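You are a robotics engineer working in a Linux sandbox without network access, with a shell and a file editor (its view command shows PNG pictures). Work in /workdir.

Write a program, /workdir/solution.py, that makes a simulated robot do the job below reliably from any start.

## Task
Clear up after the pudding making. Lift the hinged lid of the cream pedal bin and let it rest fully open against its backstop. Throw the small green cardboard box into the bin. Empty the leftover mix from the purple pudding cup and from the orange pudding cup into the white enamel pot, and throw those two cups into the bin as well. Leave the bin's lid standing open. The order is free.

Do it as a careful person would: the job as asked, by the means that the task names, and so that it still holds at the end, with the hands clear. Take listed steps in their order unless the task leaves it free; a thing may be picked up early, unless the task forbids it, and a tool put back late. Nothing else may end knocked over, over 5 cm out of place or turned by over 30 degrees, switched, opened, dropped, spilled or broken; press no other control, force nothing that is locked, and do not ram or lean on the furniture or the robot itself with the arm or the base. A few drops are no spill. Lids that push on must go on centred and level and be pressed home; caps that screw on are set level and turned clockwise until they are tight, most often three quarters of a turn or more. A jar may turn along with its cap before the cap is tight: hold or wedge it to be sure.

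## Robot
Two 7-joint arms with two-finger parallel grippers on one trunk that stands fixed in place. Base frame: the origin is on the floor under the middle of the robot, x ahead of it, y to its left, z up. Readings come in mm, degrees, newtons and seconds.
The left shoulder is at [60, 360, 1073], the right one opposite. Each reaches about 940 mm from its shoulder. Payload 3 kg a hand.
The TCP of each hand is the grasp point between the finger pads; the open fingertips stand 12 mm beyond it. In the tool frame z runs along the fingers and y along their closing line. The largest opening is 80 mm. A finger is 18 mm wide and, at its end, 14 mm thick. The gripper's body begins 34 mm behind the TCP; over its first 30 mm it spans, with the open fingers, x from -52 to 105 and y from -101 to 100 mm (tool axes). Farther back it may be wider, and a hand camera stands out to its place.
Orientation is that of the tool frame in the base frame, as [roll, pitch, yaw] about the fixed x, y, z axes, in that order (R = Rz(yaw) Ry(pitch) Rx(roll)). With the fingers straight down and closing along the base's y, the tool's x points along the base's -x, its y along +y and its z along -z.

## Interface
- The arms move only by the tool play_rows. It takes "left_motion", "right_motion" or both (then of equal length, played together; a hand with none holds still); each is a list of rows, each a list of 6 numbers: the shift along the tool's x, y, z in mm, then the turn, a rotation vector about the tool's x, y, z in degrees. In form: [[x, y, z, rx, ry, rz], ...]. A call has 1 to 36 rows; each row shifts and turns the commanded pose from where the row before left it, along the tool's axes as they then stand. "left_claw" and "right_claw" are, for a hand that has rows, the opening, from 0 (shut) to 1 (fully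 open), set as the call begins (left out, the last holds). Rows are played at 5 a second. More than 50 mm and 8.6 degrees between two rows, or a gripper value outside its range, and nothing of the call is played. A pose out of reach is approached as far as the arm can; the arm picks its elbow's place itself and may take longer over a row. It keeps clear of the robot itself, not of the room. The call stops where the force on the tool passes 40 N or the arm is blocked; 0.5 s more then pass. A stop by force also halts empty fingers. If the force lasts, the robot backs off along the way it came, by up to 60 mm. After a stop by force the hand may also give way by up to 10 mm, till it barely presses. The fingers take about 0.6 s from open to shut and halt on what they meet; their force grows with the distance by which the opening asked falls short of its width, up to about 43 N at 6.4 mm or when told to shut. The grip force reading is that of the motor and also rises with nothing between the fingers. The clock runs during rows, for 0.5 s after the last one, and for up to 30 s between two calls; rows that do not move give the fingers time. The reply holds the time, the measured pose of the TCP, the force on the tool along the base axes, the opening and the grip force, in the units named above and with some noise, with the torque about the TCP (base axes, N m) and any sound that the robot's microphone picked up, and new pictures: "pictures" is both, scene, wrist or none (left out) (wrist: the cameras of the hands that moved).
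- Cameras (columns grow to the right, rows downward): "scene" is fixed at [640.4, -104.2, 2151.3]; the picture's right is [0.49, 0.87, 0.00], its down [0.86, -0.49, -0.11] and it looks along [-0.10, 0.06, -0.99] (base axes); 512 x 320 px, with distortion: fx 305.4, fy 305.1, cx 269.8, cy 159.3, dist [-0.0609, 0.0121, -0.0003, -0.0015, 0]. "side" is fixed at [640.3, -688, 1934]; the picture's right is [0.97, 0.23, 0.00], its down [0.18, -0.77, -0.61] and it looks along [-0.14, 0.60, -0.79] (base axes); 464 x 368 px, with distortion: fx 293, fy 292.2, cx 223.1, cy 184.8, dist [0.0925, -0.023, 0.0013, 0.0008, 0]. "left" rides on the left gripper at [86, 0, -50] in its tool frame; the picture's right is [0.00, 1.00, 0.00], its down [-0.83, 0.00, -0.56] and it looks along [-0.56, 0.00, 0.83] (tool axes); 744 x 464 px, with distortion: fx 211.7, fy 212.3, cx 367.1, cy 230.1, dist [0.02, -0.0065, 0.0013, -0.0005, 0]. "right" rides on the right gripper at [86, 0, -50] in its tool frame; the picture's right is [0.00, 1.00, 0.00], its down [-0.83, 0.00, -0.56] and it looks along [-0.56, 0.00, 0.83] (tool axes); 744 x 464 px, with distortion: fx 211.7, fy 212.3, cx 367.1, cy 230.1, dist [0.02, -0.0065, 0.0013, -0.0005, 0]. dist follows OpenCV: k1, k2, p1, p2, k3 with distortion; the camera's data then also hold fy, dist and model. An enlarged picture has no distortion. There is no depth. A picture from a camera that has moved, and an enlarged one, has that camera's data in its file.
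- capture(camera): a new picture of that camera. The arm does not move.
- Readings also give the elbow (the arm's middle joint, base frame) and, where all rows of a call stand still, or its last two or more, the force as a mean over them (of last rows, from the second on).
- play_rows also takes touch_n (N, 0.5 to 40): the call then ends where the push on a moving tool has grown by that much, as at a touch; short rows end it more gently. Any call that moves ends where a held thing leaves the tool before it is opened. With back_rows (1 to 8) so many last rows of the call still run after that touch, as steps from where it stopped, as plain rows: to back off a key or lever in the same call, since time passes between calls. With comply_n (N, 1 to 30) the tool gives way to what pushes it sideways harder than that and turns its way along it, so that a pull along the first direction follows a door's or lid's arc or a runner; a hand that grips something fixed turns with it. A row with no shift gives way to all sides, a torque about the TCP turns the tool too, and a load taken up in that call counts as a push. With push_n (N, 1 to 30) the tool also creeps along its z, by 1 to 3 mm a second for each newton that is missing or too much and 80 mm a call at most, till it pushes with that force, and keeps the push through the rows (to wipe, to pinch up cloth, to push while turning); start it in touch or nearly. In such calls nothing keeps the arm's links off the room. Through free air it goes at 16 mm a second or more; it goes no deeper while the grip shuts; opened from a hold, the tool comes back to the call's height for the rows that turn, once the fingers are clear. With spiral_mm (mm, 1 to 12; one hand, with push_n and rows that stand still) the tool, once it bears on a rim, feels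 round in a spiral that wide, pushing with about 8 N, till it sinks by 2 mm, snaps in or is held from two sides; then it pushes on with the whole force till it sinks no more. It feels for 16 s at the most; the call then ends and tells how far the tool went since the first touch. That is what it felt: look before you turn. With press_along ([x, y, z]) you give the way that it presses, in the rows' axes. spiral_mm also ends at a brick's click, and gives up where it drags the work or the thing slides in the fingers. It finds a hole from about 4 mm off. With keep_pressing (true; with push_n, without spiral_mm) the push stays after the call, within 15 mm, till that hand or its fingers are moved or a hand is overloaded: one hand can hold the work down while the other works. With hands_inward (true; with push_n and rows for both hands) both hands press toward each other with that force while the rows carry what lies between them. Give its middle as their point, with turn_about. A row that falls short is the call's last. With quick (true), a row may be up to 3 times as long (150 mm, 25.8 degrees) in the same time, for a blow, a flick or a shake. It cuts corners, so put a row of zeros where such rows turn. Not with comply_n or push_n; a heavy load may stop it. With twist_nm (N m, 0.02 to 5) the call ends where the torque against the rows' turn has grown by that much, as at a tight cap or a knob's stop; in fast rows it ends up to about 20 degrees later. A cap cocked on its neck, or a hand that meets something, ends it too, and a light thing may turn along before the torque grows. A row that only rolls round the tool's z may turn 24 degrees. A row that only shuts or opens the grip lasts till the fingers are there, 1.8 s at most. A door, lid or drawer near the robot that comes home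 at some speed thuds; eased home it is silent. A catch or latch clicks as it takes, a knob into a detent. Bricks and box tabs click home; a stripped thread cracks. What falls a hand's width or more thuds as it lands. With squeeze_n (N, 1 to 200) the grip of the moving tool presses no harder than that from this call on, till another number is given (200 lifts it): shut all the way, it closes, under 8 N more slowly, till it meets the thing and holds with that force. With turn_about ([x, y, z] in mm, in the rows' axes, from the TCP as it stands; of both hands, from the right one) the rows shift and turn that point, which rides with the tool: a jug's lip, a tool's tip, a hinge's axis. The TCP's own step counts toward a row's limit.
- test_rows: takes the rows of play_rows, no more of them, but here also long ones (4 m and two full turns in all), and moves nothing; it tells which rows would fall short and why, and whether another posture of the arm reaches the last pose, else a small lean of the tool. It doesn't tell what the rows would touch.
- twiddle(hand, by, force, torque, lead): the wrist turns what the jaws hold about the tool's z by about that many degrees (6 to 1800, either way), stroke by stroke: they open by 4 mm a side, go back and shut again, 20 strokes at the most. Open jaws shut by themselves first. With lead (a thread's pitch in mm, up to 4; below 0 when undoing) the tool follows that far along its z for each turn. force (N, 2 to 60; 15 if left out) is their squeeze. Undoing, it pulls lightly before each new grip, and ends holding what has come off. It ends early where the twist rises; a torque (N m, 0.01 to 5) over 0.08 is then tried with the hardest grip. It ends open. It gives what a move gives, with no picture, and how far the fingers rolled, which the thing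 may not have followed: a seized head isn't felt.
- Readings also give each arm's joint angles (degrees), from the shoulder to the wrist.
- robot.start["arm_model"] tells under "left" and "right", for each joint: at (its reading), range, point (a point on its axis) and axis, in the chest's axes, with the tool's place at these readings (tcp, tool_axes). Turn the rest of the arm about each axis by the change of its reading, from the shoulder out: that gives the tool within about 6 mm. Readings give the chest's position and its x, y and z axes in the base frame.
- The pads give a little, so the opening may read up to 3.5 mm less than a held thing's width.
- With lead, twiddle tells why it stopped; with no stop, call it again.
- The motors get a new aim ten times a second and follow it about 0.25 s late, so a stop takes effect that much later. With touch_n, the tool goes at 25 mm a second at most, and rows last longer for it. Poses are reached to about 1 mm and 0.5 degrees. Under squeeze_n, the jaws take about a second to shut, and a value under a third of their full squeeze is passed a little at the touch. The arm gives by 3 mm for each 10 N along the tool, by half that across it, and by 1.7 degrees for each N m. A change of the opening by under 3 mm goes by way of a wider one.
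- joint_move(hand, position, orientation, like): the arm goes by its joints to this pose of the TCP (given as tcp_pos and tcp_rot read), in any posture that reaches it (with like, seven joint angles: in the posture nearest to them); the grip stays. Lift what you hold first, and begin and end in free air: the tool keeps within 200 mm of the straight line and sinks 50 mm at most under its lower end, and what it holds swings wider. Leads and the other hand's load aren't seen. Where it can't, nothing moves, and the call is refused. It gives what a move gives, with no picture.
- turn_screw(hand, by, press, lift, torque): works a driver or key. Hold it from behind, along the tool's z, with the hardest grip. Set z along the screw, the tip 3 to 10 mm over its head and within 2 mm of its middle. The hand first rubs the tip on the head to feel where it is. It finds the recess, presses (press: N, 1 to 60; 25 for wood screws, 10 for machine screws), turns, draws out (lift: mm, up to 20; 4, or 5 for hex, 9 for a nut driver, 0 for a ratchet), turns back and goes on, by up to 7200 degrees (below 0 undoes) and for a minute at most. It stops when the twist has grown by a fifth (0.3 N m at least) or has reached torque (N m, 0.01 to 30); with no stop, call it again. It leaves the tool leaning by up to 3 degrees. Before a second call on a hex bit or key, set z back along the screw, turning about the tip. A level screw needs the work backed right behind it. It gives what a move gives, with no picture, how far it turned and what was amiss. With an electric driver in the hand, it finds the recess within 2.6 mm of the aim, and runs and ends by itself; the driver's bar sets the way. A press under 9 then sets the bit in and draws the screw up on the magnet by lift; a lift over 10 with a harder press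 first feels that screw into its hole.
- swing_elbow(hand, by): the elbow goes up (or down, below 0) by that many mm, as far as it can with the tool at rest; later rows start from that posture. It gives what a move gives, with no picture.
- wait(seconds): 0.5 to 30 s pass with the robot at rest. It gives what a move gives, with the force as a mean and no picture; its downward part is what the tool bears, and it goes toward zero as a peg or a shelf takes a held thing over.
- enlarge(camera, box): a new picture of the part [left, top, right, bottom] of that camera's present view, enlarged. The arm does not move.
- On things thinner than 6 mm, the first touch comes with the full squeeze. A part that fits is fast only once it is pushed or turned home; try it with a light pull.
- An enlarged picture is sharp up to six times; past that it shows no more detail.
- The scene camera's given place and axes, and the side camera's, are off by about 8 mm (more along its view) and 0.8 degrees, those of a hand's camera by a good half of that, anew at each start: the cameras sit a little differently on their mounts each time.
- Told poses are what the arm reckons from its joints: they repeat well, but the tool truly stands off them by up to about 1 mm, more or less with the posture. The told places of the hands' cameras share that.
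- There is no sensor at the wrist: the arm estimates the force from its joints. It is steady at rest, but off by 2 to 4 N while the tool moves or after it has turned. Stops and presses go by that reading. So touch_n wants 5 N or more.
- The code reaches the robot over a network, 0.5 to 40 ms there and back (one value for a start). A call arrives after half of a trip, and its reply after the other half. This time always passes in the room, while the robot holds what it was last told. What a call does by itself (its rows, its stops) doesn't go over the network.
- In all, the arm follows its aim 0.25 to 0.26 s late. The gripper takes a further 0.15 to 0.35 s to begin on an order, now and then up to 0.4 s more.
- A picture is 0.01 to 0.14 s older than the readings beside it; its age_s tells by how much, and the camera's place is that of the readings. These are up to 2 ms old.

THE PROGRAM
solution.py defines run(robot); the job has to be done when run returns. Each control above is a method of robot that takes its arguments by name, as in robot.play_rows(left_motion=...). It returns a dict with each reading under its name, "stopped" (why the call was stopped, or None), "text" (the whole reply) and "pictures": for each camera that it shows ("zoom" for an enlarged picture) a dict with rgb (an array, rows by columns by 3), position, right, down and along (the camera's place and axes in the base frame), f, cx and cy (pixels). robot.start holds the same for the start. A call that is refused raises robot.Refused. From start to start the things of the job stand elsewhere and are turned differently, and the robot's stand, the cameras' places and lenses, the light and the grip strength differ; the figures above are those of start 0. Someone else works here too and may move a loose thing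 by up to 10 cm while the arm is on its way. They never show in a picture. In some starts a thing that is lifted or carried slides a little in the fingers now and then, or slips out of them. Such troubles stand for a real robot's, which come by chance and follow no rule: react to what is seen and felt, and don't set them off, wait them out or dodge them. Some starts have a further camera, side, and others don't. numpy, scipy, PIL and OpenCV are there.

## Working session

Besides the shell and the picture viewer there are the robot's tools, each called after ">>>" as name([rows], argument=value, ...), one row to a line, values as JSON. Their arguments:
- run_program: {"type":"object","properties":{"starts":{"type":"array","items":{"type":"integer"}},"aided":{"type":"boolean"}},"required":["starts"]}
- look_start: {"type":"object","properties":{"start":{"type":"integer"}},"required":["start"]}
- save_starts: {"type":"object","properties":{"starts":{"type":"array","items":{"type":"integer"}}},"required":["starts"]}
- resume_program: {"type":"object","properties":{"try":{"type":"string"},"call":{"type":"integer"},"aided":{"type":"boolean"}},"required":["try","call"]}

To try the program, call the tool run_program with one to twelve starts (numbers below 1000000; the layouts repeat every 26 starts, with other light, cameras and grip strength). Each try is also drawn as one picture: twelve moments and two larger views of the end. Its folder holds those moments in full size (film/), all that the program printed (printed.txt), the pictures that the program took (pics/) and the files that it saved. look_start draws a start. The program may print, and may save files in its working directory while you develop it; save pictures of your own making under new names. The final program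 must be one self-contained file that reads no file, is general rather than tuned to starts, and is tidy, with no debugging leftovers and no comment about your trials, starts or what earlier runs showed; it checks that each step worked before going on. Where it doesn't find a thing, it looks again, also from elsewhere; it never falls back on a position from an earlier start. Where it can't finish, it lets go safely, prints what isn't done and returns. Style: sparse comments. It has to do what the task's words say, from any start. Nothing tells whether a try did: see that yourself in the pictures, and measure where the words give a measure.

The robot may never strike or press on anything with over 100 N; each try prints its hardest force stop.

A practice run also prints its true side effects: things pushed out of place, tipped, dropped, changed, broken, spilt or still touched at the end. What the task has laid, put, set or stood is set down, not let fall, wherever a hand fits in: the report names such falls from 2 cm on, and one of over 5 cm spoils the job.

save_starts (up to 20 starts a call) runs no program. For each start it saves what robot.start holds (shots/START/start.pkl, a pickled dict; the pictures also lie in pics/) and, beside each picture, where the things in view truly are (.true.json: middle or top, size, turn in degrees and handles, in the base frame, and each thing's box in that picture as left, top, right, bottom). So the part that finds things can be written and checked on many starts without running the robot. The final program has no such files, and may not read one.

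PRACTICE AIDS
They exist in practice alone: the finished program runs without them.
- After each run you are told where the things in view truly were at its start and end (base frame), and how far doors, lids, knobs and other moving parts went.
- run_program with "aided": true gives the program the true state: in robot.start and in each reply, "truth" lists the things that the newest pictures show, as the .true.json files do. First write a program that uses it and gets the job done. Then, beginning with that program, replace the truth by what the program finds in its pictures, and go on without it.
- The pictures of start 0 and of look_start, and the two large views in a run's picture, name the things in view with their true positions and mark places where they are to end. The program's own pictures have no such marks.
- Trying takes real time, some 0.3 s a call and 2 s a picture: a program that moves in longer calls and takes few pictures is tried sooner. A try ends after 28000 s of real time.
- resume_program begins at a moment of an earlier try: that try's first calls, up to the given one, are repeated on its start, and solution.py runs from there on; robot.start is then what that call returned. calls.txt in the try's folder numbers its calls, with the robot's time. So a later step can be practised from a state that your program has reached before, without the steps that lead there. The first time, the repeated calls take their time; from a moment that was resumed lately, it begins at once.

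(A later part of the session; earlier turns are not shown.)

```bash
cd /workdir; cat src/c_view.py src/c_wfind.py
```

```text
# Pictures

PURPLE, ORANGE, BOX = "purple cup", "orange cup", "green box"
# For each colour: the hues over which it fades in and out, and the saturation that the cloth stays under.
TINTS = {PURPLE: ((216, 230, 286, 300), 0.14), ORANGE: ((3, 9, 28, 36), 0.45), BOX: ((97, 110, 138, 150), 0.5),
         "mix": ((115, 128, 172, 188), 0.12)}


class View:
    """An undistorted picture with its camera."""

    def __init__(self, picture, mount_error):
        self.rgb = np.asarray(picture["rgb"], np.float32)
        self.f, self.centre = picture["f"], np.array([picture["cx"], picture["cy"]])
        self.told = shift(*picture["position"])
        self.told[:3, :3] = np.column_stack([picture["right"], picture["down"], picture["along"]])
        self.pose = self.told @ mount_error
        self.tint, self.edges = cache(self.tint), cache(self.edges)

    @property
    def eye(self):
        return self.pose[:3, 3]

    def project(self, points):
        p = (np.asarray(points, float) - self.eye) @ self.pose[:3, :3]
        return self.centre + self.f * p[..., :2] / np.maximum(p[..., 2:], 1)

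    def cast(self, pixels, z):
        """Where the rays through the pixels reach the height z."""
        flat = (np.asarray(pixels, float) - self.centre) / self.f
        rays = flat @ self.pose[:3, :2].T + self.pose[:3, 2]
        return self.eye + rays * (z - self.eye[2]) / np.minimum(rays[..., 2:], -1e-3)

    def sample(self, points, image=None):
        """The picture's values at these points in space; NaN outside of it."""
        return pick(self.rgb if image is None else image, self.project(points))

    def tint(self, name):
        """How strongly each pixel shows a colour; over 1 on a thing of that colour."""
        hues, usual = TINTS[name]
        hue, saturation, value = cv2.split(cv2.cvtColor(cv2.GaussianBlur(self.rgb, None, 0.8), cv2.COLOR_RGB2HSV))
        in_shade = hue - value / 17
        return np.interp(in_shade, hues, (0, 1, 1, 0)).astype(np.float32) * saturation / usual * np.minimum(value / 18, 1)

    def edges(self, spread):
        """The doubled angle of the edge nearest to each pixel, as a vector that fades with the edge."""
        image = cv2.GaussianBlur(np.sqrt(self.rgb + 8), None, 0.8)
        dx, dy = (cv2.Sobel(image, -1, k, 1 - k, scale=1 / 8) for k in (1, 0))
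        tensor = np.stack([(dx * dx - dy * dy).sum(2), (2 * dx * dy).sum(2), (dx * dx + dy * dy).sum(2)], -1)
        tensor = cv2.GaussianBlur(tensor / np.sqrt(tensor[..., 2:] + 0.04), None, spread)
        return tensor[..., :2] / (tensor[..., 2:] + 0.3 / (spread + 1))

    def scale(self, points):
        """Pixels to a mm round these points."""
        return self.f / max((np.reshape(points, (-1, 3)).mean(0) - self.eye) @ self.pose[:3, 2], 50)

    def alignment(self, pixels, slack):
        """For each piece of these lines, how well an edge within slack pixels runs along it (up to 1)."""
        spread = 1.4 ** round(np.log(np.clip(slack / 2, 0.7, 12)) / np.log(1.4))
        dx, dy = np.moveaxis(np.diff(pixels, axis=1), -1, 0)
        cos, sin = np.moveaxis(pick(self.edges(spread), (pixels[:, 1:] + pixels[:, :-1]) / 2), -1, 0)
        return np.nan_to_num(((dy * dy - dx * dx) * cos - 2 * dx * dy * sin) / (dx * dx + dy * dy + 1e-6))

    def trace(self, lines, slack):
        """How well edges within slack mm follow each of these lines in space."""
        return self.alignment(self.project(lines), slack * self.scale(lines)).mean(1)


def pick(image, pixels):
    at = pixels.reshape(-1, pixels.shape[-2], 2).astype(np.float32)
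    values = [cv2.remap(image, at[k:k + 30000], None, cv2.INTER_LINEAR, borderValue=(np.nan,) * 4)
              for k in range(0, len(at), 30000)]
    return np.concatenate(values).reshape(pixels.shape[:-1] + image.shape[2:])


def grid(*axes):
    return np.stack(np.meshgrid(*axes, indexing="ij"), -1)


def cloth_pattern(view, plane):
    """The table seen from straight above, with its contrast evened out, and where it is in view."""
    grey = np.log(view.sample(plane).mean(-1) + 10)
    seen = np.isfinite(grey)
    grey = np.where(seen, grey, 4).astype(np.float32)
    detail = cv2.GaussianBlur(grey, None, 1) - cv2.GaussianBlur(grey, None, 4)
    detail /= np.sqrt(cv2.GaussianBlur(detail ** 2, None, 8)) + 0.01
    return np.clip(128 + 50 * detail, 0, 255).astype(np.uint8), cv2.erode(seen.astype(np.uint8), np.ones((25, 25)))


def find_mount_error(views):
    """How the camera sits on its mount: the correction, made to the views, that aligns the cloth in them."""
    corner, step = np.array([200, -900, TABLE_Z]), 2.0
    plane = corner + step * grid(np.arange(400), np.arange(900), [0])[:, :, 0]
    patterns = [(view, *cloth_pattern(view, plane)) for view in views]
    matches = []
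    for (a, image_a, seen_a), (b, image_b, seen_b) in combinations(patterns, 2):
        spots = cv2.goodFeaturesToTrack(image_a, 500, 0.05, 10, mask=seen_a & seen_b, blockSize=15)
        if spots is None:
            continue
        moved, tracked, misfit = cv2.calcOpticalFlowPyrLK(image_a, image_b, spots, None, winSize=(27, 27), maxLevel=2)
        good = (tracked[:, 0] == 1) & (misfit[:, 0] < 14) & (np.linalg.norm(moved - spots, axis=2)[:, 0] < 16)
        if good.any():
            ends = [corner + step * np.pad(p[good, 0, ::-1], ((0, 0), (0, 1))) for p in (spots, moved)]
            matches.append((a, a.project(ends[0]), b, b.project(ends[1])))
    if sum(len(match[1]) for match in matches) < 40:
        raise Trouble("too little of the cloth is in view to calibrate the camera")

    def correction(p):
        return shift(*6 * p[:3]) @ turn(X, 0.6 * p[3]) @ turn(Y, 0.6 * p[4]) @ turn(Z, 0.6 * p[5])

    def disagreement(p):
        for view in views:
            view.pose = view.told @ correction(p)
        gaps = [(a.cast(in_a, TABLE_Z) - b.cast(in_b, TABLE_Z))[:, :2].ravel() for a, in_a, b, in_b in matches]
        return np.concatenate([*gaps, 0.3 * p])

    best = np.zeros(6)
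    for scale in (4, 0.5):
        best = least_squares(disagreement, best, loss="cauchy", f_scale=scale).x
    disagreement(best)
    return correction(best)


# Finding things. A spot is (x, y, yaw) on the table; a score rates many spots at once.

def circle(radius, z, count=48, start=-180, end=180):
    angles = np.radians(np.linspace(start, end, count + 1, axis=-1))
    return np.stack([radius * np.cos(angles), radius * np.sin(angles), z + 0 * angles], -1)


def block(xs, ys, zs):
    return grid(xs, ys, zs).reshape(-1, 3)


def polyline(corners, count):
    return np.concatenate([np.linspace(a, b, count, endpoint=False) for a, b in zip(corners, corners[1:])]
                          + [corners[-1:]])


def spot_pose(spot):
    return shift(spot[0], spot[1], TABLE_Z) @ turn(Z, spot[2])


def stand(spots, points):
    """A thing's points, with the thing standing at each of the spots."""
    x, y, z = np.moveaxis(np.asarray(points, float), -1, 0)
    cos, sin = np.cos(np.radians(spots[:, 2:])), np.sin(np.radians(spots[:, 2:]))
    return np.stack([spots[:, :1] + cos * x - sin * y, spots[:, 1:2] + sin * x + cos * y, TABLE_Z + z + 0 * cos], -1)


def search(score, views, middle, reach, step):
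    """The best spot within reach of the middle, and its score, from ever finer grids."""
    def rate(spots, slack):
        parts = np.array_split(spots, len(spots) // 2000 + 1)
        return np.mean([np.concatenate([score(view, part, slack) for part in parts]) for view in views], 0)

    step = np.array(step, float)
    counts = np.ceil(np.array(reach) / np.maximum(step, 1))
    cells = block(*(np.arange(-n, n + 1) for n in counts))
    while True:
        cells = cells[np.argsort(-rate(middle + cells * step, max(step[0], 1)))[:10 * np.count_nonzero(counts)]]
        if step[0] < 1:
            best = middle + cells[0] * step
            return best, rate(best[None], 2)[0]
        around = block(*(np.arange(-n, n + 1) for n in np.sign(counts)))
        cells, step = np.unique((2 * cells[:, None] + around).reshape(-1, 3), axis=0), step / 2


def brightness(view, points):
    return view.sample(points).mean(-1)


def ramp(values, low, high):
    return np.nan_to_num(np.clip((values - low) / (high - low), 0, 1))


def bin_score(view, spots, slack):
    """Edges along the bin's top, and round the part of its wall that faces the camera."""
    toward = view.eye[:2] - spots[:, :2]
    facing = np.column_stack([spots[:, :2], bearing(toward.T)])
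    half = np.degrees(np.arccos(np.minimum(BIN_RADIUS / np.linalg.norm(toward, axis=1), 0.99)))
    foot = circle(BIN_RADIUS - 3, 22, 20, -half, half)
    rise = np.linspace(0, 320, 13)[:, None] * Z
    wall = np.concatenate([foot[:, :1] + rise[::-1], foot[:, 1:-1], foot[:, -1:] + rise], 1)
    top = circle(BIN_RADIUS - 1, HINGE_Z - TABLE_Z)
    return sum(view.trace(stand(facing, line), slack) for line in (wall, top)) / 2


def tab_score(view, spots, slack):
    """A dark tab on the pale lid, and a dark pedal under it, with edges round them."""
    lid = np.nanmean(brightness(view, stand(spots, circle(105, 365, 6, -30, 30))), 1, keepdims=True)
    total = 0
    for near, far, half, z, weight in ((122, TAB_REACH - BIN_RADIUS, TAB_HALF_WIDTH, 352, 0.7), (130, 174, 46, 42, 0.3)):
        outline = polyline([(near, -half, z), (far, -half, z), (far, 0, z), (far, half, z), (near, half, z)], 5)
        face = grid([near + 9, far - 5], np.linspace(5 - half, half - 5, 7), [z]).reshape(-1, 3)
        dark = ramp(brightness(view, stand(spots, face)) / lid, 0.6, 0.35).mean(1)
        total = total + weight * dark * (1 + view.trace(stand(spots, outline), slack)) / 2
    return total


def pot_score(view, spots, slack):
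    """An edge round the pot's rim, with mix inside."""
    mix = ramp(view.sample(stand(spots, circle(45, 55, 15)), view.tint("mix")), 0.2, 1).mean(1)
    return view.trace(stand(spots, circle(POT_RADIUS - 1, POT_RIM_Z - TABLE_Z, 64)), slack) * (1 + 2 * mix) / 3


def handle_score(view, spots, slack):
    """How much darker than its surroundings the loop of the pot's handle is."""
    loop, around = (brightness(view, stand(spots, circle(radius, 67, 14, -90, 90) + 112 * X)) for radius in (34, 50))
    return ramp(around / (loop + 5), 1, 2).mean(1)


def silhouette(pixels, count=56):
    """Evenly spaced points round the convex hull of each set of pixels."""
    farthest = (pixels @ circle(1, 0, 32)[:, :2].T).argmax(1)
    corners = np.take_along_axis(pixels, farthest[..., None], 1)
    corners[:, -1] = corners[:, 0]
    way = np.cumsum(np.linalg.norm(np.diff(corners, axis=1, prepend=corners[:, :1]), axis=2) + 1e-6, 1)
    rows = 2 * np.arange(len(pixels))[:, None]
    return np.stack([np.interp(rows + np.linspace(0.001, 1, count + 1), (rows + way / way[:, -1:]).ravel(), c.ravel())
                     for c in np.moveaxis(corners, -1, 0)], -1)


def thing_score(name, shape, view, spots, slack):
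    """Edges round a convex thing's outline, with its colour inside and not outside."""
    points = stand(spots, shape)
    outline, scale = silhouette(view.project(points)), view.scale(points)
    rim, middle = (outline[:, 1:] + outline[:, :-1]) / 2, outline.mean(1, keepdims=True)
    margin = scale * (0.7 * slack + np.resize([0.8, 2.4], rim.shape[1]))[:, None]
    outward = margin * unit(np.diff(outline, axis=1)[..., ::-1] * (1, -1) + 1e-9)
    within, beyond, core = (pick(view.tint(name), p) for p in (rim - outward, rim + outward, (4 * rim + middle) / 5))
    step = ramp(within, 0.15, 0.8) * ramp((within - beyond) / (within + 0.3), 0, 0.4)
    return ramp(ramp(core, 0.6, 1).mean(1), 0, 0.3) * (step + view.alignment(outline, slack * scale)).mean(1) / 2


def find_lid_angle(views, bin_pose):
    """The angle at which the lid's rim and tab best follow edges in the views, and how well."""
    angles = np.arange(0, LID_OPEN + 6, 0.25)
    rim = circle(BIN_RADIUS - 1, 2, 40, -130, 130) + BIN_RADIUS * X
    tab = polyline([(x, y * TAB_HALF_WIDTH, 5) for x, y in ((246, -1), (TAB_REACH, -1), (TAB_REACH, 1), (246, 1))], 6)
    scores = np.mean([view.trace(np.array([apply(lid_frame(bin_pose, angle), line) for angle in angles]), slack)
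                      for view in views for line in (rim, tab) for slack in (2, 4)], 0)
    return angles[np.argmax(scores)], scores.max()


def mouth_score(view, spots, slack):
    """The open bin's black mouth, with an edge round it."""
    height = HINGE_Z - TABLE_Z - 4
    inside, outside = (brightness(view, stand(spots, circle(BIN_RADIUS + k * (8 + slack), height))) for k in (-1.5, 1))
    dark = ramp(outside / (inside + 8), 1, 2).mean(1)
    return (dark + view.trace(stand(spots, circle(BIN_RADIUS - 1, height)), slack)) / 2


def patches(view, name):
    """Places on the table that show a thing's colour, the largest first."""
    plane = grid(np.arange(200, 1000, 4), np.arange(-800, 800, 4), [TABLE_Z + 45])[:, :, 0]
    density = cv2.GaussianBlur(ramp(view.sample(plane, view.tint(name)), 0.9, 1.3), None, 6)
    peaks = (density == cv2.dilate(density, np.ones((21, 21)))) & (density > 0.03)
    return plane[peaks][np.argsort(-density[peaks])][:8]


def bare_share(view, name, rim):
    """The share of a held cup's opening that shows the cup's own colour."""
    disc = np.vstack([circle(radius, 0, 2 * radius) for radius in range(3, 31, 3)])
    return ramp(view.sample(apply(rim, disc), view.tint(name)), 0.5, 1).mean()
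```

```bash
cd /workdir; cat src/d_hand.py src/e_place.py src/f_job.py
```

```text
# The robot

class Hand:
    """One arm with its gripper and camera."""

    def __init__(self, robot, side):
        self.robot, self.side, self.reading = robot, side, robot.start
        self.mirror = 1 if side == "right" else -1
        self.model = Kinematics(robot.start, side)
        self.aim = self.measured()
        self.lens = View(robot.start["pictures"][side], np.eye(4))
        self.camera = np.linalg.solve(self.aim, self.lens.pose)
        self.mount_error = np.eye(4)

    def read(self, name):
        return np.array(self.reading[f"{self.side}_{name}"], float)

    def measured(self):
        pose = shift(*self.read("tcp_pos"))
        pose[:3, :3] = Rotation.from_euler("xyz", self.read("tcp_rot"), degrees=True).as_matrix()
        return pose

    @property
    def posture(self):
        return np.radians(self.read("joint angles"))

    @property
    def gap(self):
        return float(self.read("finger_gap"))

    def rows(self, poses):
        return [np.concatenate(difference(a, b)).tolist() for a, b in zip([self.aim, *poses], poses)]

    def reaches(self, path):
        reply = self.robot.test_rows(**{f"{self.side}_motion": self.rows(path)})
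        return "fall short" not in reply["text"]

    def arrive(self, reading, pose):
        self.reading = reading
        offset, rotation = difference(self.measured(), pose)
        if reading["stopped"] or np.linalg.norm(offset) > 6 or np.linalg.norm(rotation) > 3:
            self.aim = self.measured()
            raise Trouble(f"the {self.side} hand stopped short: {reading['stopped'] or 'out of reach'}")
        self.aim = pose

    def follow(self, path, mm=35.0, degrees=7.0, rest=0, **options):
        """Move through the poses in rows no longer than given, then stand still for some rows."""
        poses = refine(self.aim, path, mm, degrees)
        poses += [poses[-1] if poses else self.aim] * rest
        for k in range(0, len(poses), 36):
            part = poses[k:k + 36]
            self.arrive(self.robot.play_rows(**{f"{self.side}_motion": self.rows(part)}, **options), part[-1])

    def grip(self, opening, squeeze=200):
        """Work the fingers until they stand still; gives their gap."""
        self.follow([], rest=4, squeeze_n=squeeze, **{f"{self.side}_claw": opening / 80})
        for _ in range(4):
            before = self.gap
            self.reading = self.robot.wait(seconds=0.5)
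            if abs(self.gap - before) < 0.5:
                break
        return self.gap

    def swing(self, pose, posture):
        """Go to the pose by the joints."""
        angles = Rotation.from_matrix(pose[:3, :3]).as_euler("xyz", degrees=True)
        try:
            reading = self.robot.joint_move(hand=self.side, position=pose[:3, 3].tolist(),
                                            orientation=angles.tolist(), like=np.degrees(posture).tolist())
        except self.robot.Refused as refusal:
            raise Trouble(f"the {self.side} arm refused a move: {refusal}") from None
        self.arrive(reading, pose)

    def travel(self, pose, posture, obstacles, extra=OPEN_FINGERS):
        """Go to the pose and posture through free air, by way of another posture where needed."""
        now = self.posture
        wanted = min(45, 0.8 * self.model.clearance(np.array([now, posture]), obstacles, extra).min())
        spread = np.random.default_rng(0).normal(size=(150, 7)) * np.linspace(0, 0.6, 150)[:, None]
        vias = np.clip((now + posture) / 2 + spread, self.model.low + 0.15, self.model.high - 0.15)
        routes = np.concatenate([np.linspace(now, vias, 9)[1:], np.linspace(vias, posture, 9)[1:]])
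        gaps = self.model.clearance(routes.reshape(-1, 7), obstacles, extra).reshape(16, -1).min(0)
        best = np.argmax(np.minimum(gaps, wanted))
        if gaps[best] < min(wanted, 8):
            raise Trouble(f"the {self.side} arm has no free way")
        if best > 0 or np.abs(posture - now).max() > 1.6:
            tcp, tool, _, _ = self.model.forward(vias[best][None])
            via = shift(*tcp[0])
            via[:3, :3] = Rotation.from_matrix(tool[0]).as_matrix()
            self.swing(via, vias[best])
        self.swing(pose, posture)

    def enlarge(self, box):
        reply = self.robot.enlarge(camera=self.side, box=[int(v) for v in box])
        return View(reply["pictures"]["zoom"], self.mount_error)

    def look_wide(self):
        """A picture of what lies ahead of the fingers."""
        height, width = self.lens.rgb.shape[:2]
        return self.enlarge([0.17 * width, 0, 0.83 * width, 0.66 * height])

    def look_round(self):
        return self.enlarge([0, 0, *self.lens.rgb.shape[1::-1]])

    def look(self, point, radius):
        """An enlarged picture of a ball round the point."""
        x, y, depth = apply(np.linalg.inv(self.measured() @ self.camera @ self.mount_error), point)
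        size = np.array(self.lens.rgb.shape[1::-1])
        half = size / size[1] * np.clip(self.lens.f * radius / max(depth, 1), size[1] / 12, size[1] / 2)
        middle = np.clip(self.lens.centre + self.lens.f * np.array([x, y]) / max(depth, 1), half, size - half)
        return self.enlarge([*(middle - half), *(middle + half)])


def resting(shape, pose, *others):
    points = apply(pose, shape - shape[:, 2].max() / 2 * Z)
    return Rest(points - points[:, 2].min() * Z, *others)


# A way for a loose thing to rest on the table: its corners, how far its yaw has to be searched,
# and the height and the headings for a grip from above. The first of each is upright.
Rest = namedtuple("Rest", "shape turning grip_height headings")
CUP_SHAPE = np.vstack([circle(CUP_RADIUS, CUP_HEIGHT - 3, 32), circle(CUP_FOOT_RADIUS, 0, 16)])
BOX_SHAPE, FLAP_EDGE = block((-28, 28), (-15, 15), (0, 74)), block((-28, 28), [-20], [74])
CUP_RESTS = (Rest(CUP_SHAPE, 0, None, None), resting(CUP_SHAPE, turn(Y, 75), 180, 29, (0, 180)),
             resting(CUP_SHAPE, turn(Y, 180), 0, 30, range(0, 360, 30)))
BOX_RESTS = (Rest(np.vstack([BOX_SHAPE, FLAP_EDGE]), 180, 64, (0, 90, 180, 270)),
             resting(BOX_SHAPE, turn(Y, 90), 90, 40, (0, 180)), resting(BOX_SHAPE, turn(X, 90), 90, 20, (90, 270)))
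RESTS = {PURPLE: CUP_RESTS, ORANGE: CUP_RESTS, BOX: BOX_RESTS}


class Place:
    """Where a loose thing that rests in the given way best fits the views, within reach of a spot."""

    def __init__(self, name, rest, views, near, reach):
        self.rest = rest
        self.spot, self.score = search(partial(thing_score, name, rest.shape), views, near,
                                       (reach, reach, rest.turning), (8, 8, 24))
        self.radius, self.height = np.linalg.norm(rest.shape[:, :2], axis=1).max(), rest.shape[:, 2].max() + 2
        self.middle = np.array([*self.spot[:2], TABLE_Z + self.height / 2])


# The job

# Places (x, y for the right arm, z, yaw) from which a hand looks over the table.
VIEWPOINTS = ((420, -260, 1330, 0), (400, -330, 1200, 50), (400, -200, 1200, -40))
LEAST_SCORE = {PURPLE: 0.62, ORANGE: 0.62, BOX: 0.52}

Plan = namedtuple("Plan", "cost hand number path posture")


class Planner:
    """What is known of the table, and ways for the arms between the things on it."""

    def __init__(self, robot):
        self.left, self.right = Hand(robot, "left"), Hand(robot, "right")
        self.bin, self.lid_angle, self.pot = None, 0.0, None
        self.places = {}

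    def obstacles(self, hand, without=None):
        other = self.left if hand is self.right else self.right
        found = [post((-150, 0), 50, 1500), Cylinder(other.aim, 140, -300, 12)]
        if self.bin is not None:
            found.append(post(self.bin, BIN_RADIUS + 2, HINGE_Z - TABLE_Z, BIN_RADIUS - 12))
            found.append(post(apply(spot_pose(self.bin), 130 * X), 50, 45))
            if without != "lid":
                lid = lid_frame(spot_pose(self.bin), self.lid_angle)
                found.append(Cylinder(lid @ shift(BIN_RADIUS), BIN_RADIUS + 3, -3, 29))
                found.append(Cylinder(lid @ shift(TAB_REACH - 35), 46, -3, 8))
        if self.pot is not None:
            height = POT_RIM_Z - TABLE_Z
            found += [post(self.pot, POT_RADIUS + 3, height, POT_RADIUS - 7), Clutter(self.pot[:2]),
                      post(apply(spot_pose(self.pot), (POT_RADIUS + 5) * X), 45, height - 12)]
        return found + [post(place.spot, place.radius, place.height)
                        for name, place in self.places.items() if name != without]

    def rank(self, hand, paths, without=None, extra=OPEN_FINGERS, penalties=None, from_here=False):
        """Plans for those of the paths that the arm can follow, the safest first."""
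        if not len(paths):
            return []
        start = hand.posture if from_here else None
        index, cost, first, _ = hand.model.rate(paths, self.obstacles(hand, without), extra, start)
        cost = cost + 0.08 * np.abs(first - hand.posture).max(1)
        if penalties is not None:
            cost = cost + np.asarray(penalties)[index]
        plans = {}
        for k in np.argsort(cost):
            plans.setdefault(index[k], Plan(cost[k], hand, index[k], paths[index[k]], first[k]))
        return list(plans.values())

    def go(self, hand, poses, penalties=None):
        """Take the hand to the safest of these poses."""
        plan = best_of(self.rank(hand, [[pose] for pose in poses], penalties=penalties), "a viewpoint")
        hand.travel(plan.path[0], plan.posture, self.obstacles(hand))

    def go_viewpoint(self, hand, viewpoint):
        x, y, z, yaw = viewpoint
        self.go(hand, [shift(x - out, hand.mirror * (y - out), z) @ turn(Z, 180 + hand.mirror * yaw) @ FINGERS_DOWN
                       for out in (0, 50, 100)], (0, 0.3, 0.6))
        hand.follow([], rest=1)

    def park(self, hand):
        self.go(hand, [shift(290, -560 * hand.mirror, 1350) @ turn(Z, 180) @ FINGERS_DOWN])

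    def plan_lid(self, end):
        styles = list(product((0, 15), (-35, -50, -65), (0, -25, 25), (90, -90)))
        paths = [lid_path(spot_pose(self.bin), self.lid_angle, end, *style) for style in styles]
        penalties = [abs(skew) / 80 - slant / 100 for _, slant, skew, _ in styles]
        return best_of([plan for hand in (self.left, self.right)
                        for plan in self.rank(hand, paths, "lid", (), penalties)], "the lid")

    def pours(self, hand, name):
        out = unit(self.pot[:2] - hand.model.shoulder[:2])
        styles = list(product((0, 22), (-42, 25, 42), (-40, 0, 30), (-45, -20, 20, 45, 70)))
        paths = [pour_path(self.pot[:2] - nearer * out, lip, bearing(out) + first, bearing(out) + last)
                 for nearer, lip, first, last in styles]
        return self.rank(hand, paths, name, penalties=[nearer / 50 + abs(lip) / 150 for nearer, lip, _, _ in styles])

    def plan_pour(self, hand):
        pours = self.pours(hand, None)
        paths = [[*carry_path(hand.aim, pour.path[0], self.bin[:2]), *pour.path[1:]] for pour in pours]
        return best_of(self.rank(hand, paths, penalties=[pour.cost / 2 for pour in pours], from_here=True), "the pot")

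    def picks(self, hand, name):
        """Plans for picking a thing up; for a full cup, only those that lead on to a pour."""
        place = self.places[name]
        if place.rest is not CUP_RESTS[0]:
            styles = list(product(place.rest.headings, (0, -15, 15, 30, -30, 45)))
            point = (*place.spot[:2], TABLE_Z + place.rest.grip_height)
            paths = [top_pick_path(point, place.spot[2] + heading, lean) for heading, lean in styles]
            return self.rank(hand, paths, name, penalties=[abs(lean) / 100 for _, lean in styles])
        picks = self.rank(hand, [cup_pick_path(place.spot[:2], heading) for heading in range(0, 360, 15)], name)
        if name not in self.to_empty or not picks:
            return picks
        pairs = list(product(picks[:12], self.pours(hand, name)[:6]))
        paths = [[*pick.path, *carry_path(pick.path[-1], pour.path[0], self.bin[:2]), *pour.path[1:]]
                 for pick, pour in pairs]
        return self.rank(hand, paths, name, penalties=[(pick.cost + pour.cost) / 2 for pick, pour in pairs])

    def plan_throw(self, hand):
        middle = self.bin[:2]
        front = unit(spot_pose(self.bin)[:2, 0] + 1.5 * unit(hand.model.shoulder[:2] - middle))
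        sides = unit([hand.aim[:2, 3] - middle, (-1, -0.7 * hand.mirror), (-1, -0.2 * hand.mirror)])
        styles = list(product(middle + BIN_BERTH * sides, (15, 45), (-15, 20, 55), (25, 45), range(0, 360, 45)))
        paths = [throw_path(hand.aim, beside, shift(*middle + nearer * front, HINGE_Z + 25)
                            @ turn(Z, heading * hand.mirror) @ turn(Y, -lean) @ FINGERS_DOWN @ turn(Z, roll), middle)
                 for beside, nearer, heading, lean, roll in styles]
        penalties = [style[1] / 80 + style[3] / 100 + abs(path[-1][2, 1]) for style, path in zip(styles, paths)]
        return best_of(self.rank(hand, paths, extra=HELD_CUP, penalties=penalties, from_here=True), "the bin")


def best_of(plans, goal):
    if not plans:
        raise Trouble(f"there is no free way to {goal}")
    return min(plans, key=lambda plan: plan.cost)


def apart(a, b):
    return np.linalg.norm(a[:2] - b[:2])
```

```bash
cd /workdir; cat src/g_act.py dev/spy.py
```

```text
class Job(Planner):
    def __init__(self, robot):
        super().__init__(robot)
        self.to_empty, self.to_throw = [PURPLE, ORANGE], [BOX, PURPLE, ORANGE]

    def tour(self, hand):
        """Pictures from all viewpoints, ending at the first."""
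        views = []
        for viewpoint in VIEWPOINTS[::-1]:
            self.go_viewpoint(hand, viewpoint)
            views.append(hand.look_wide())
        return views

    def look_over(self):
        overviews = []
        for hand in (self.left, self.right):
            views = [hand.look_wide(), *self.tour(hand)]
            hand.mount_error = find_mount_error(views)
            overviews += [views[0], views[-1]]
            self.park(hand)
        self.find_bin(overviews)
        self.find_pot(overviews[2:])

    def find_bin(self, views):
        spot, score = search(bin_score, views, (620, 100, 0), (260, 400, 0), (12, 12, 0))
        if score < 0.35:
            raise Trouble("the bin is not to be seen")
        self.bin, _ = search(tab_score, views, spot, (0, 0, 180), (6, 0, 3))

    def find_pot(self, views):
        spot, score = search(pot_score, views, (700, -200, 0), (330, 400, 0), (10, 10, 0))
        LOG('pot', spot, score)
        if score < 0.4:
            raise Trouble("the pot is not to be seen")
        self.pot, _ = search(handle_score, views, spot, (0, 0, 180), (1, 0, 5))

    def open_lid(self):
        hand = self.left
        pose = spot_pose(self.bin)
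        tab = apply(lid_frame(pose, 0), (TAB_REACH - 10) * X)
        self.go(hand, camera_poses(hand.camera, tab, 70 * pose[:3, 0] + 200 * Z))
        spot, score = search(lambda *at: (bin_score(*at) + tab_score(*at)) / 2, [hand.look(tab, 90)],
                             self.bin, (16, 16, 12), (4, 4, 3))
        LOG('tab', spot, score)
        if score < 0.5:
            raise Trouble("the lid's tab is not where it seemed")
        self.bin = spot
        _, hand, _, path, posture = self.plan_lid(LID_OPEN + 1)
        hand.grip(TAB_OPENING)
        hand.travel(path[0], posture, self.obstacles(hand), ())
        LOG('approach', *search(bin_score, [hand.look_round()], self.bin, (120, 120, 0), (8, 8, 0)))
        hand.follow(path[1:2], mm=12, touch_n=12)
        hand.follow(path[2:-3], mm=14)
        hand.follow(path[-3:-2], mm=5, rest=2)
        LOG('F', hand.read('wrist_force'))
        hand.follow(path[-2:], mm=15)
        pose = spot_pose(self.bin)
        angle, score = find_lid_angle([hand.look(apply(lid_frame(pose, LID_OPEN), 230 * X), 150)], pose)
        LOG('lid', angle, score)
        self.lid_angle = LID_OPEN
        self.park(hand)
        hand.grip(80)

    def locate(self, hand, name, wide):
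        rest = RESTS[name][0]
        guesses = [Place(name, rest, [wide], (x, y, 0), 32) for x, y, _ in patches(wide, name)]
        for guess in sorted(guesses, key=lambda place: -place.score)[:2]:
            place = Place(name, rest, [hand.look(guess.middle, 90)], guess.spot, 16)
            LOG('locate', name, place.spot, guess.score, place.score)
            if place.score > LEAST_SCORE[name]:
                return place

    def survey(self):
        hand, found = self.right, {}
        for viewpoint in VIEWPOINTS:
            self.go_viewpoint(hand, viewpoint)
            wide = hand.look_wide()
            if viewpoint is VIEWPOINTS[0]:
                self.find_pot([wide])
            for name in self.to_throw:
                found[name] = found.get(name) or self.locate(hand, name, wide)
            if all(found.values()):
                break
        self.places = {name: place for name, place in found.items() if place}

    def check_place(self, hand, name, path, tolerance):
        old = self.places[name]
        new = Place(name, old.rest, [hand.look(old.middle, 95)], old.spot, 32)
        LOG('check', name, new.spot - old.spot, new.score)
        if new.score < 0.85 * LEAST_SCORE[name] or apart(new.spot, old.spot) > tolerance or abs(wrap(2 * (new.spot[2] - old.spot[2]))) > 24:
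            raise Trouble(f"the {name} has moved")
        self.places[name] = new
        return [shift(*new.middle - old.middle) @ pose for pose in path]

    def pick_up(self, name, plan):
        hand, path = plan.hand, plan.path[:5]
        hand.travel(path[0], plan.posture, self.obstacles(hand))
        path = self.check_place(hand, name, path, 10)
        hand.follow(path[1:2])
        path = self.check_place(hand, name, path, 10)
        hand.follow(path[1:3], mm=12, touch_n=10)
        self.check_place(hand, name, path, 8)
        hand.follow(path[3:4], mm=8, touch_n=10)
        gap = hand.grip(0, 20)
        LOG('gap', gap)
        if gap < 15:
            raise Trouble(f"the fingers missed the {name}")
        hand.follow(path[4:], mm=18)
        del self.places[name]

    def empty(self, hand, name):
        def bare():
            rim = hand.aim @ np.linalg.inv(CUP_GRIP)
            return bare_share(hand.look(rim[:3, 3], 60), name, rim)
        full = bare()
        for _ in range(4):
            path = self.plan_pour(hand).path
            hand.follow(path[:8], mm=22, degrees=5)
            spot, score = search(pot_score, [hand.look_round()], self.pot, (130, 130, 0), (8, 8, 0))
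            LOG('over pot', spot - self.pot, score, hand.gap)
            moved, self.pot = apart(spot, self.pot), spot
            if moved < 12:
                break
        hand.follow(path[8:12], mm=15, degrees=5)
        LOG('tipping', search(pot_score, [hand.look_round()], self.pot, (130, 130, 0), (8, 8, 0))[0] - self.pot)
        hand.follow(path[12:], degrees=2.2, rest=20)
        hand.follow(path[-2:6:-1])
        LOG('bare', full, bare(), hand.gap)
        self.to_empty.remove(name)

    def throw(self, hand, name):
        path = self.plan_throw(hand).path
        hand.follow(path[1:-1], mm=30)
        spot, score = search(mouth_score, [hand.look_round()], self.bin, (130, 130, 0), (8, 8, 0))
        LOG('mouth', spot - self.bin, score, hand.gap)
        hand.follow(path[-1:], mm=20)
        hand.grip(80)
        hand.look((*self.bin[:2], TABLE_Z + 40), 130)
        hand.follow(path[-2:-7:-1])
        self.to_throw.remove(name)

    def do(self):
        self.look_over()
        self.open_lid()
        for _ in range(7):
            if not self.to_throw:
                break
            self.survey()
            hand = self.right
            plans = {name: plan for name in self.places for plan in self.picks(hand, name)[:1]}
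            if not plans:
                break
            name = min(plans, key=lambda name: plans[name].cost)
            try:
                self.pick_up(name, plans[name])
                if name in self.to_empty:
                    self.empty(hand, name)
                self.throw(hand, name)
            except Trouble as trouble:
                print("TROUBLE", trouble, hand.aim[:3, 3].round(), hand.gap)
                hand.look_round()
                hand.grip(80)
                hand.follow([shift(z=100) @ hand.aim])
        self.park(self.right)


import pickle, sys, traceback
np.set_printoptions(precision=1, suppress=True, linewidth=200)
CLOCK = [0]
def LOG(*a): print(f'{CLOCK[0]:.0f}', *[f'{x:.2f}' if isinstance(x, (float, np.floating)) else x for x in a])
class Spy:
    def __init__(s, robot):
        s._r = robot; s.start = robot.start; s.Refused = robot.Refused; s.T = {t['name']: t for t in robot.start.get('truth', [])}; s.log = []; s.n = 0
    def __getattr__(s, name):
        def call(**k):
            s.n += 1
            r = getattr(s._r, name)(**k)
            fr = sys._getframe(1); tags = []; thing = ''
            while fr and fr.f_code.co_name not in ('do', 'run'):
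                tags.append(fr.f_code.co_name); n = fr.f_locals.get('name'); thing = thing or (n if n in RESTS else ''); fr = fr.f_back
            tag = '/'.join(t for t in tags[::-1] if t not in ('enlarge', '<listcomp>', 'attempt', '<lambda>'))
            if r.get('pictures'):
                s.T.update({t['name']: t for t in r.get('truth', [])})
                for c, p in r['pictures'].items():
                    s.log.append(dict(tag=tag, thing=thing, n=s.n, cam=k.get('camera', c), pic={**p, 'rgb': None}, truth=dict(s.T), read={a: b for a, b in r.items() if a.startswith(('left_', 'right_'))}))
            CLOCK[0] = r.get('clock', CLOCK[0])
            ex = [l for l in r['text'].split('\n') if not l.startswith(('left_', 'right_', 'chest', 'clock', 'every row')) and 'joints allow' not in l and 'times; it' not in l and 'mean' not in l]
            if ex or r['stopped']: print('  !', CLOCK[0], s.n, tag, name, r['stopped'], ex)
            return r
        return call
def run(robot):
    R = Spy(robot); J = Job(R)
    try: J.do()
    except Exception: print(traceback.format_exc())
    finally: pickle.dump((R.log, {'left': J.left.mount_error, 'right': J.right.mount_error}), open('log2.pkl', 'wb'))
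    print('\n' * 3000)
```

```bash
cd /workdir; for d in runs/012_*; do echo == $d; ls $d | tr '\n' ' '; echo; grep . $d/printed.txt 2>/dev/null | grep -E "TROUBLE|Trace|gap|mouth|bare|lid|approach" | tr '\n' ';' | cut -c1-900; echo; done; tail -5 runs/012_start43/calls.txt
```

```text
== runs/012_start123457
calls.txt film film.png log2.pkl pics printed.txt solution.py 
  lid = np.nanmean(brightness(view, stand(spots, circle(105, 365, 6, -30, 30))), 1, keepdims=True);33 approach [589.  221.  179.2] 0.50;48 lid 94.50 0.46;74 gap 29.10;82 mouth [-1.  2.  0.] 0.64 29.10;110 gap 64.90;141 bare 0.62 0.91 64.80;149 mouth [-2.5  1.   0. ] 0.56 64.80;175 gap 66.00;265 bare 0.64 0.87 65.30;272 mouth [-0.5  0.   0. ] 0.74 65.10;

== runs/012_start35
calls.txt film film.png log2.pkl pics printed.txt solution.py 
  lid = np.nanmean(brightness(view, stand(spots, circle(105, 365, 6, -30, 30))), 1, keepdims=True);35 approach [586.5 220.5 178.9] 0.51;50 lid 93.75 0.41;77 gap 29.00;85 mouth [ 0.5 -2.   0. ] 0.65 29.00;114 gap 64.70;145 bare 0.64 0.92 64.40;154 mouth [ 1. -2.  0.] 0.51 63.20;182 gap 65.80;274 bare 0.65 0.84 65.00;281 mouth [ 3.  -0.5  0. ] 0.57 65.00;

== runs/012_start43
calls.txt film film.png pics printed.txt solution.py 
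  lid = np.nanmean(brightness(view, stand(spots, circle(105, 365, 6, -30, 30))), 1, keepdims=True);34 approach [ 629.2  100.2 -180.4] 0.56;50 lid 94.00 0.59;77 gap 28.60;85 mouth [ 0.5 -2.   0. ] 0.68 28.60;114 gap 64.80;146 bare 0.57 0.92 64.60;152 mouth [ 1.  -1.5  0. ] 0.55 64.60;180 gap 63.70;

== runs/012_start45
calls.txt film film.png log2.pkl pics printed.txt solution.py 
  lid = np.nanmean(brightness(view, stand(spots, circle(105, 365, 6, -30, 30))), 1, keepdims=True);36 approach [ 609.5  186.5 -115.5] 0.54;51 lid 93.75 0.57;79 gap 28.20;88 mouth [1. 5. 0.] 0.57 28.20;116 gap 65.60;147 bare 0.61 0.84 65.30;155 mouth [-1.5 -1.   0. ] 0.52 65.30;247 gap 65.60;281 bare 0.60 0.96 65.60;288 mouth [-0.5  1.   0. ] 0.51 65.60;

== runs/012_start47
calls.txt film film.png log2.pkl pics printed.txt solution.py 
  lid = np.nanmean(brightness(view, stand(spots, circle(105, 365, 6, -30, 30))), 1, keepdims=True);33 approach [ 567.   142.2 -161.6] 0.58;48 lid 94.00 0.62;72 gap 54.50;80 mouth [-1.  1.  0.] 0.66 54.50;107 gap 65.70;140 bare 0.66 0.98 65.70;146 mouth [-1.5 -1.   0. ] 0.54 65.70;176 gap 65.70;288 bare 0.66 0.95 65.30;295 mouth [-1.5 -0.5  0. ] 0.55 65.30;

== runs/012_start48
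pics printed.txt solution.py 
  lid = np.nanmean(brightness(view, stand(spots, circle(105, 365, 6, -30, 30))), 1, keepdims=True);36 approach [ 626.2  235.2 -101.6] 0.39;51 lid 93.50 0.48;79 gap 54.70;87 mouth [2.  0.5 0. ] 0.67 54.40;116 gap 64.10;146 bare 0.51 0.70 63.40;152 mouth [2.  1.5 0. ] 0.59 63.40;

== runs/012_start50
pics printed.txt solution.py 
  lid = np.nanmean(brightness(view, stand(spots, circle(105, 365, 6, -30, 30))), 1, keepdims=True);34 approach [ 633.  200. -180.] 0.50;50 lid 93.75 0.48;76 gap 29.00;84 mouth [ 1.5 -0.5  0. ] 0.53 29.00;113 gap 63.80;141 bare 0.60 0.84 63.60;147 mouth [ 1.  -1.5  0. ] 0.50 63.60;

== runs/012_start500003
calls.txt film film.png log2.pkl pics printed.txt solution.py 
  lid = np.nanmean(brightness(view, stand(spots, circle(105, 365, 6, -30, 30))), 1, keepdims=True);34 approach [591.5 186.5 -96.4] 0.29;49 lid 93.50 0.61;71 gap 29.10;79 mouth [4.5 3.5 0. ] 0.52 29.10;104 gap 65.00;136 bare 0.58 0.89 62.70;143 mouth [0.5 1.  0. ] 0.57 61.00;241 gap 64.10;272 bare 0.53 0.73 63.80;279 mouth [0.5 0.5 0. ] 0.55 63.80;

== runs/012_start51
calls.txt film film.png log2.pkl pics printed.txt solution.py 
  lid = np.nanmean(brightness(view, stand(spots, circle(105, 365, 6, -30, 30))), 1, keepdims=True);34 approach [ 635.8  181.  -163.1] 0.56;49 lid 94.00 0.64;78 gap 28.80;86 mouth [-1.5  0.5  0. ] 0.73 28.80;115 gap 64.00;147 bare 0.57 0.79 63.20;154 mouth [-1.5  0.   0. ] 0.59 63.20;250 gap 65.60;281 bare 0.57 0.77 63.20;288 mouth [-1.  -0.5  0. ] 0.60 63.20;

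== runs/012_start52
calls.txt film film.png log2.pkl pics printed.txt solution.py 
  lid = np.nanmean(brightness(view, stand(spots, circle(105, 365, 6, -30, 30))), 1, keepdims=True);33 approach [ 627.   165.8 -146.6] 0.51;48 lid 94.00 0.63;74 gap 29.00;83 mouth [0. 2. 0.] 0.67 29.00;112 gap 63.40;142 bare 0.56 0.87 63.40;150 mouth [0. 1. 0.] 0.50 63.40;243 gap 64.40;277 bare 0.56 0.96 63.70;284 mouth [0.  1.5 0. ] 0.54 63.70;

== runs/012_start777777
pics printed.txt solution.py 
  lid = np.nanmean(brightness(view, stand(spots, circle(105, 365, 6, -30, 30))), 1, keepdims=True);34 approach [608.  207.  127.1] 0.56;49 lid 93.75 0.63;74 gap 53.80;83 mouth [ 5.  -0.5  0. ] 0.54 53.80;108 gap 64.30;136 bare 0.55 0.90 64.30;

== runs/012_start91234
calls.txt film film.png log2.pkl pics printed.txt solution.py 
  lid = np.nanmean(brightness(view, stand(spots, circle(105, 365, 6, -30, 30))), 1, keepdims=True);32 approach [ 626.8  166.5 -146.6] 0.49;48 lid 94.25 0.59;76 gap 29.00;84 mouth [-1.  1.  0.] 0.66 29.00;113 gap 63.40;143 bare 0.62 0.91 63.20;150 mouth [-2.5  3.   0. ] 0.53 63.20;219 gap 63.80;283 bare 0.60 0.97 63.70;290 mouth [-0.5  0.   0. ] 0.52 63.70;

105 176.5 s play_rows
106 178.6 s play_rows
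107 179.6 s wait
108 199.9 s play_rows
109 208.2 s enlarge
```

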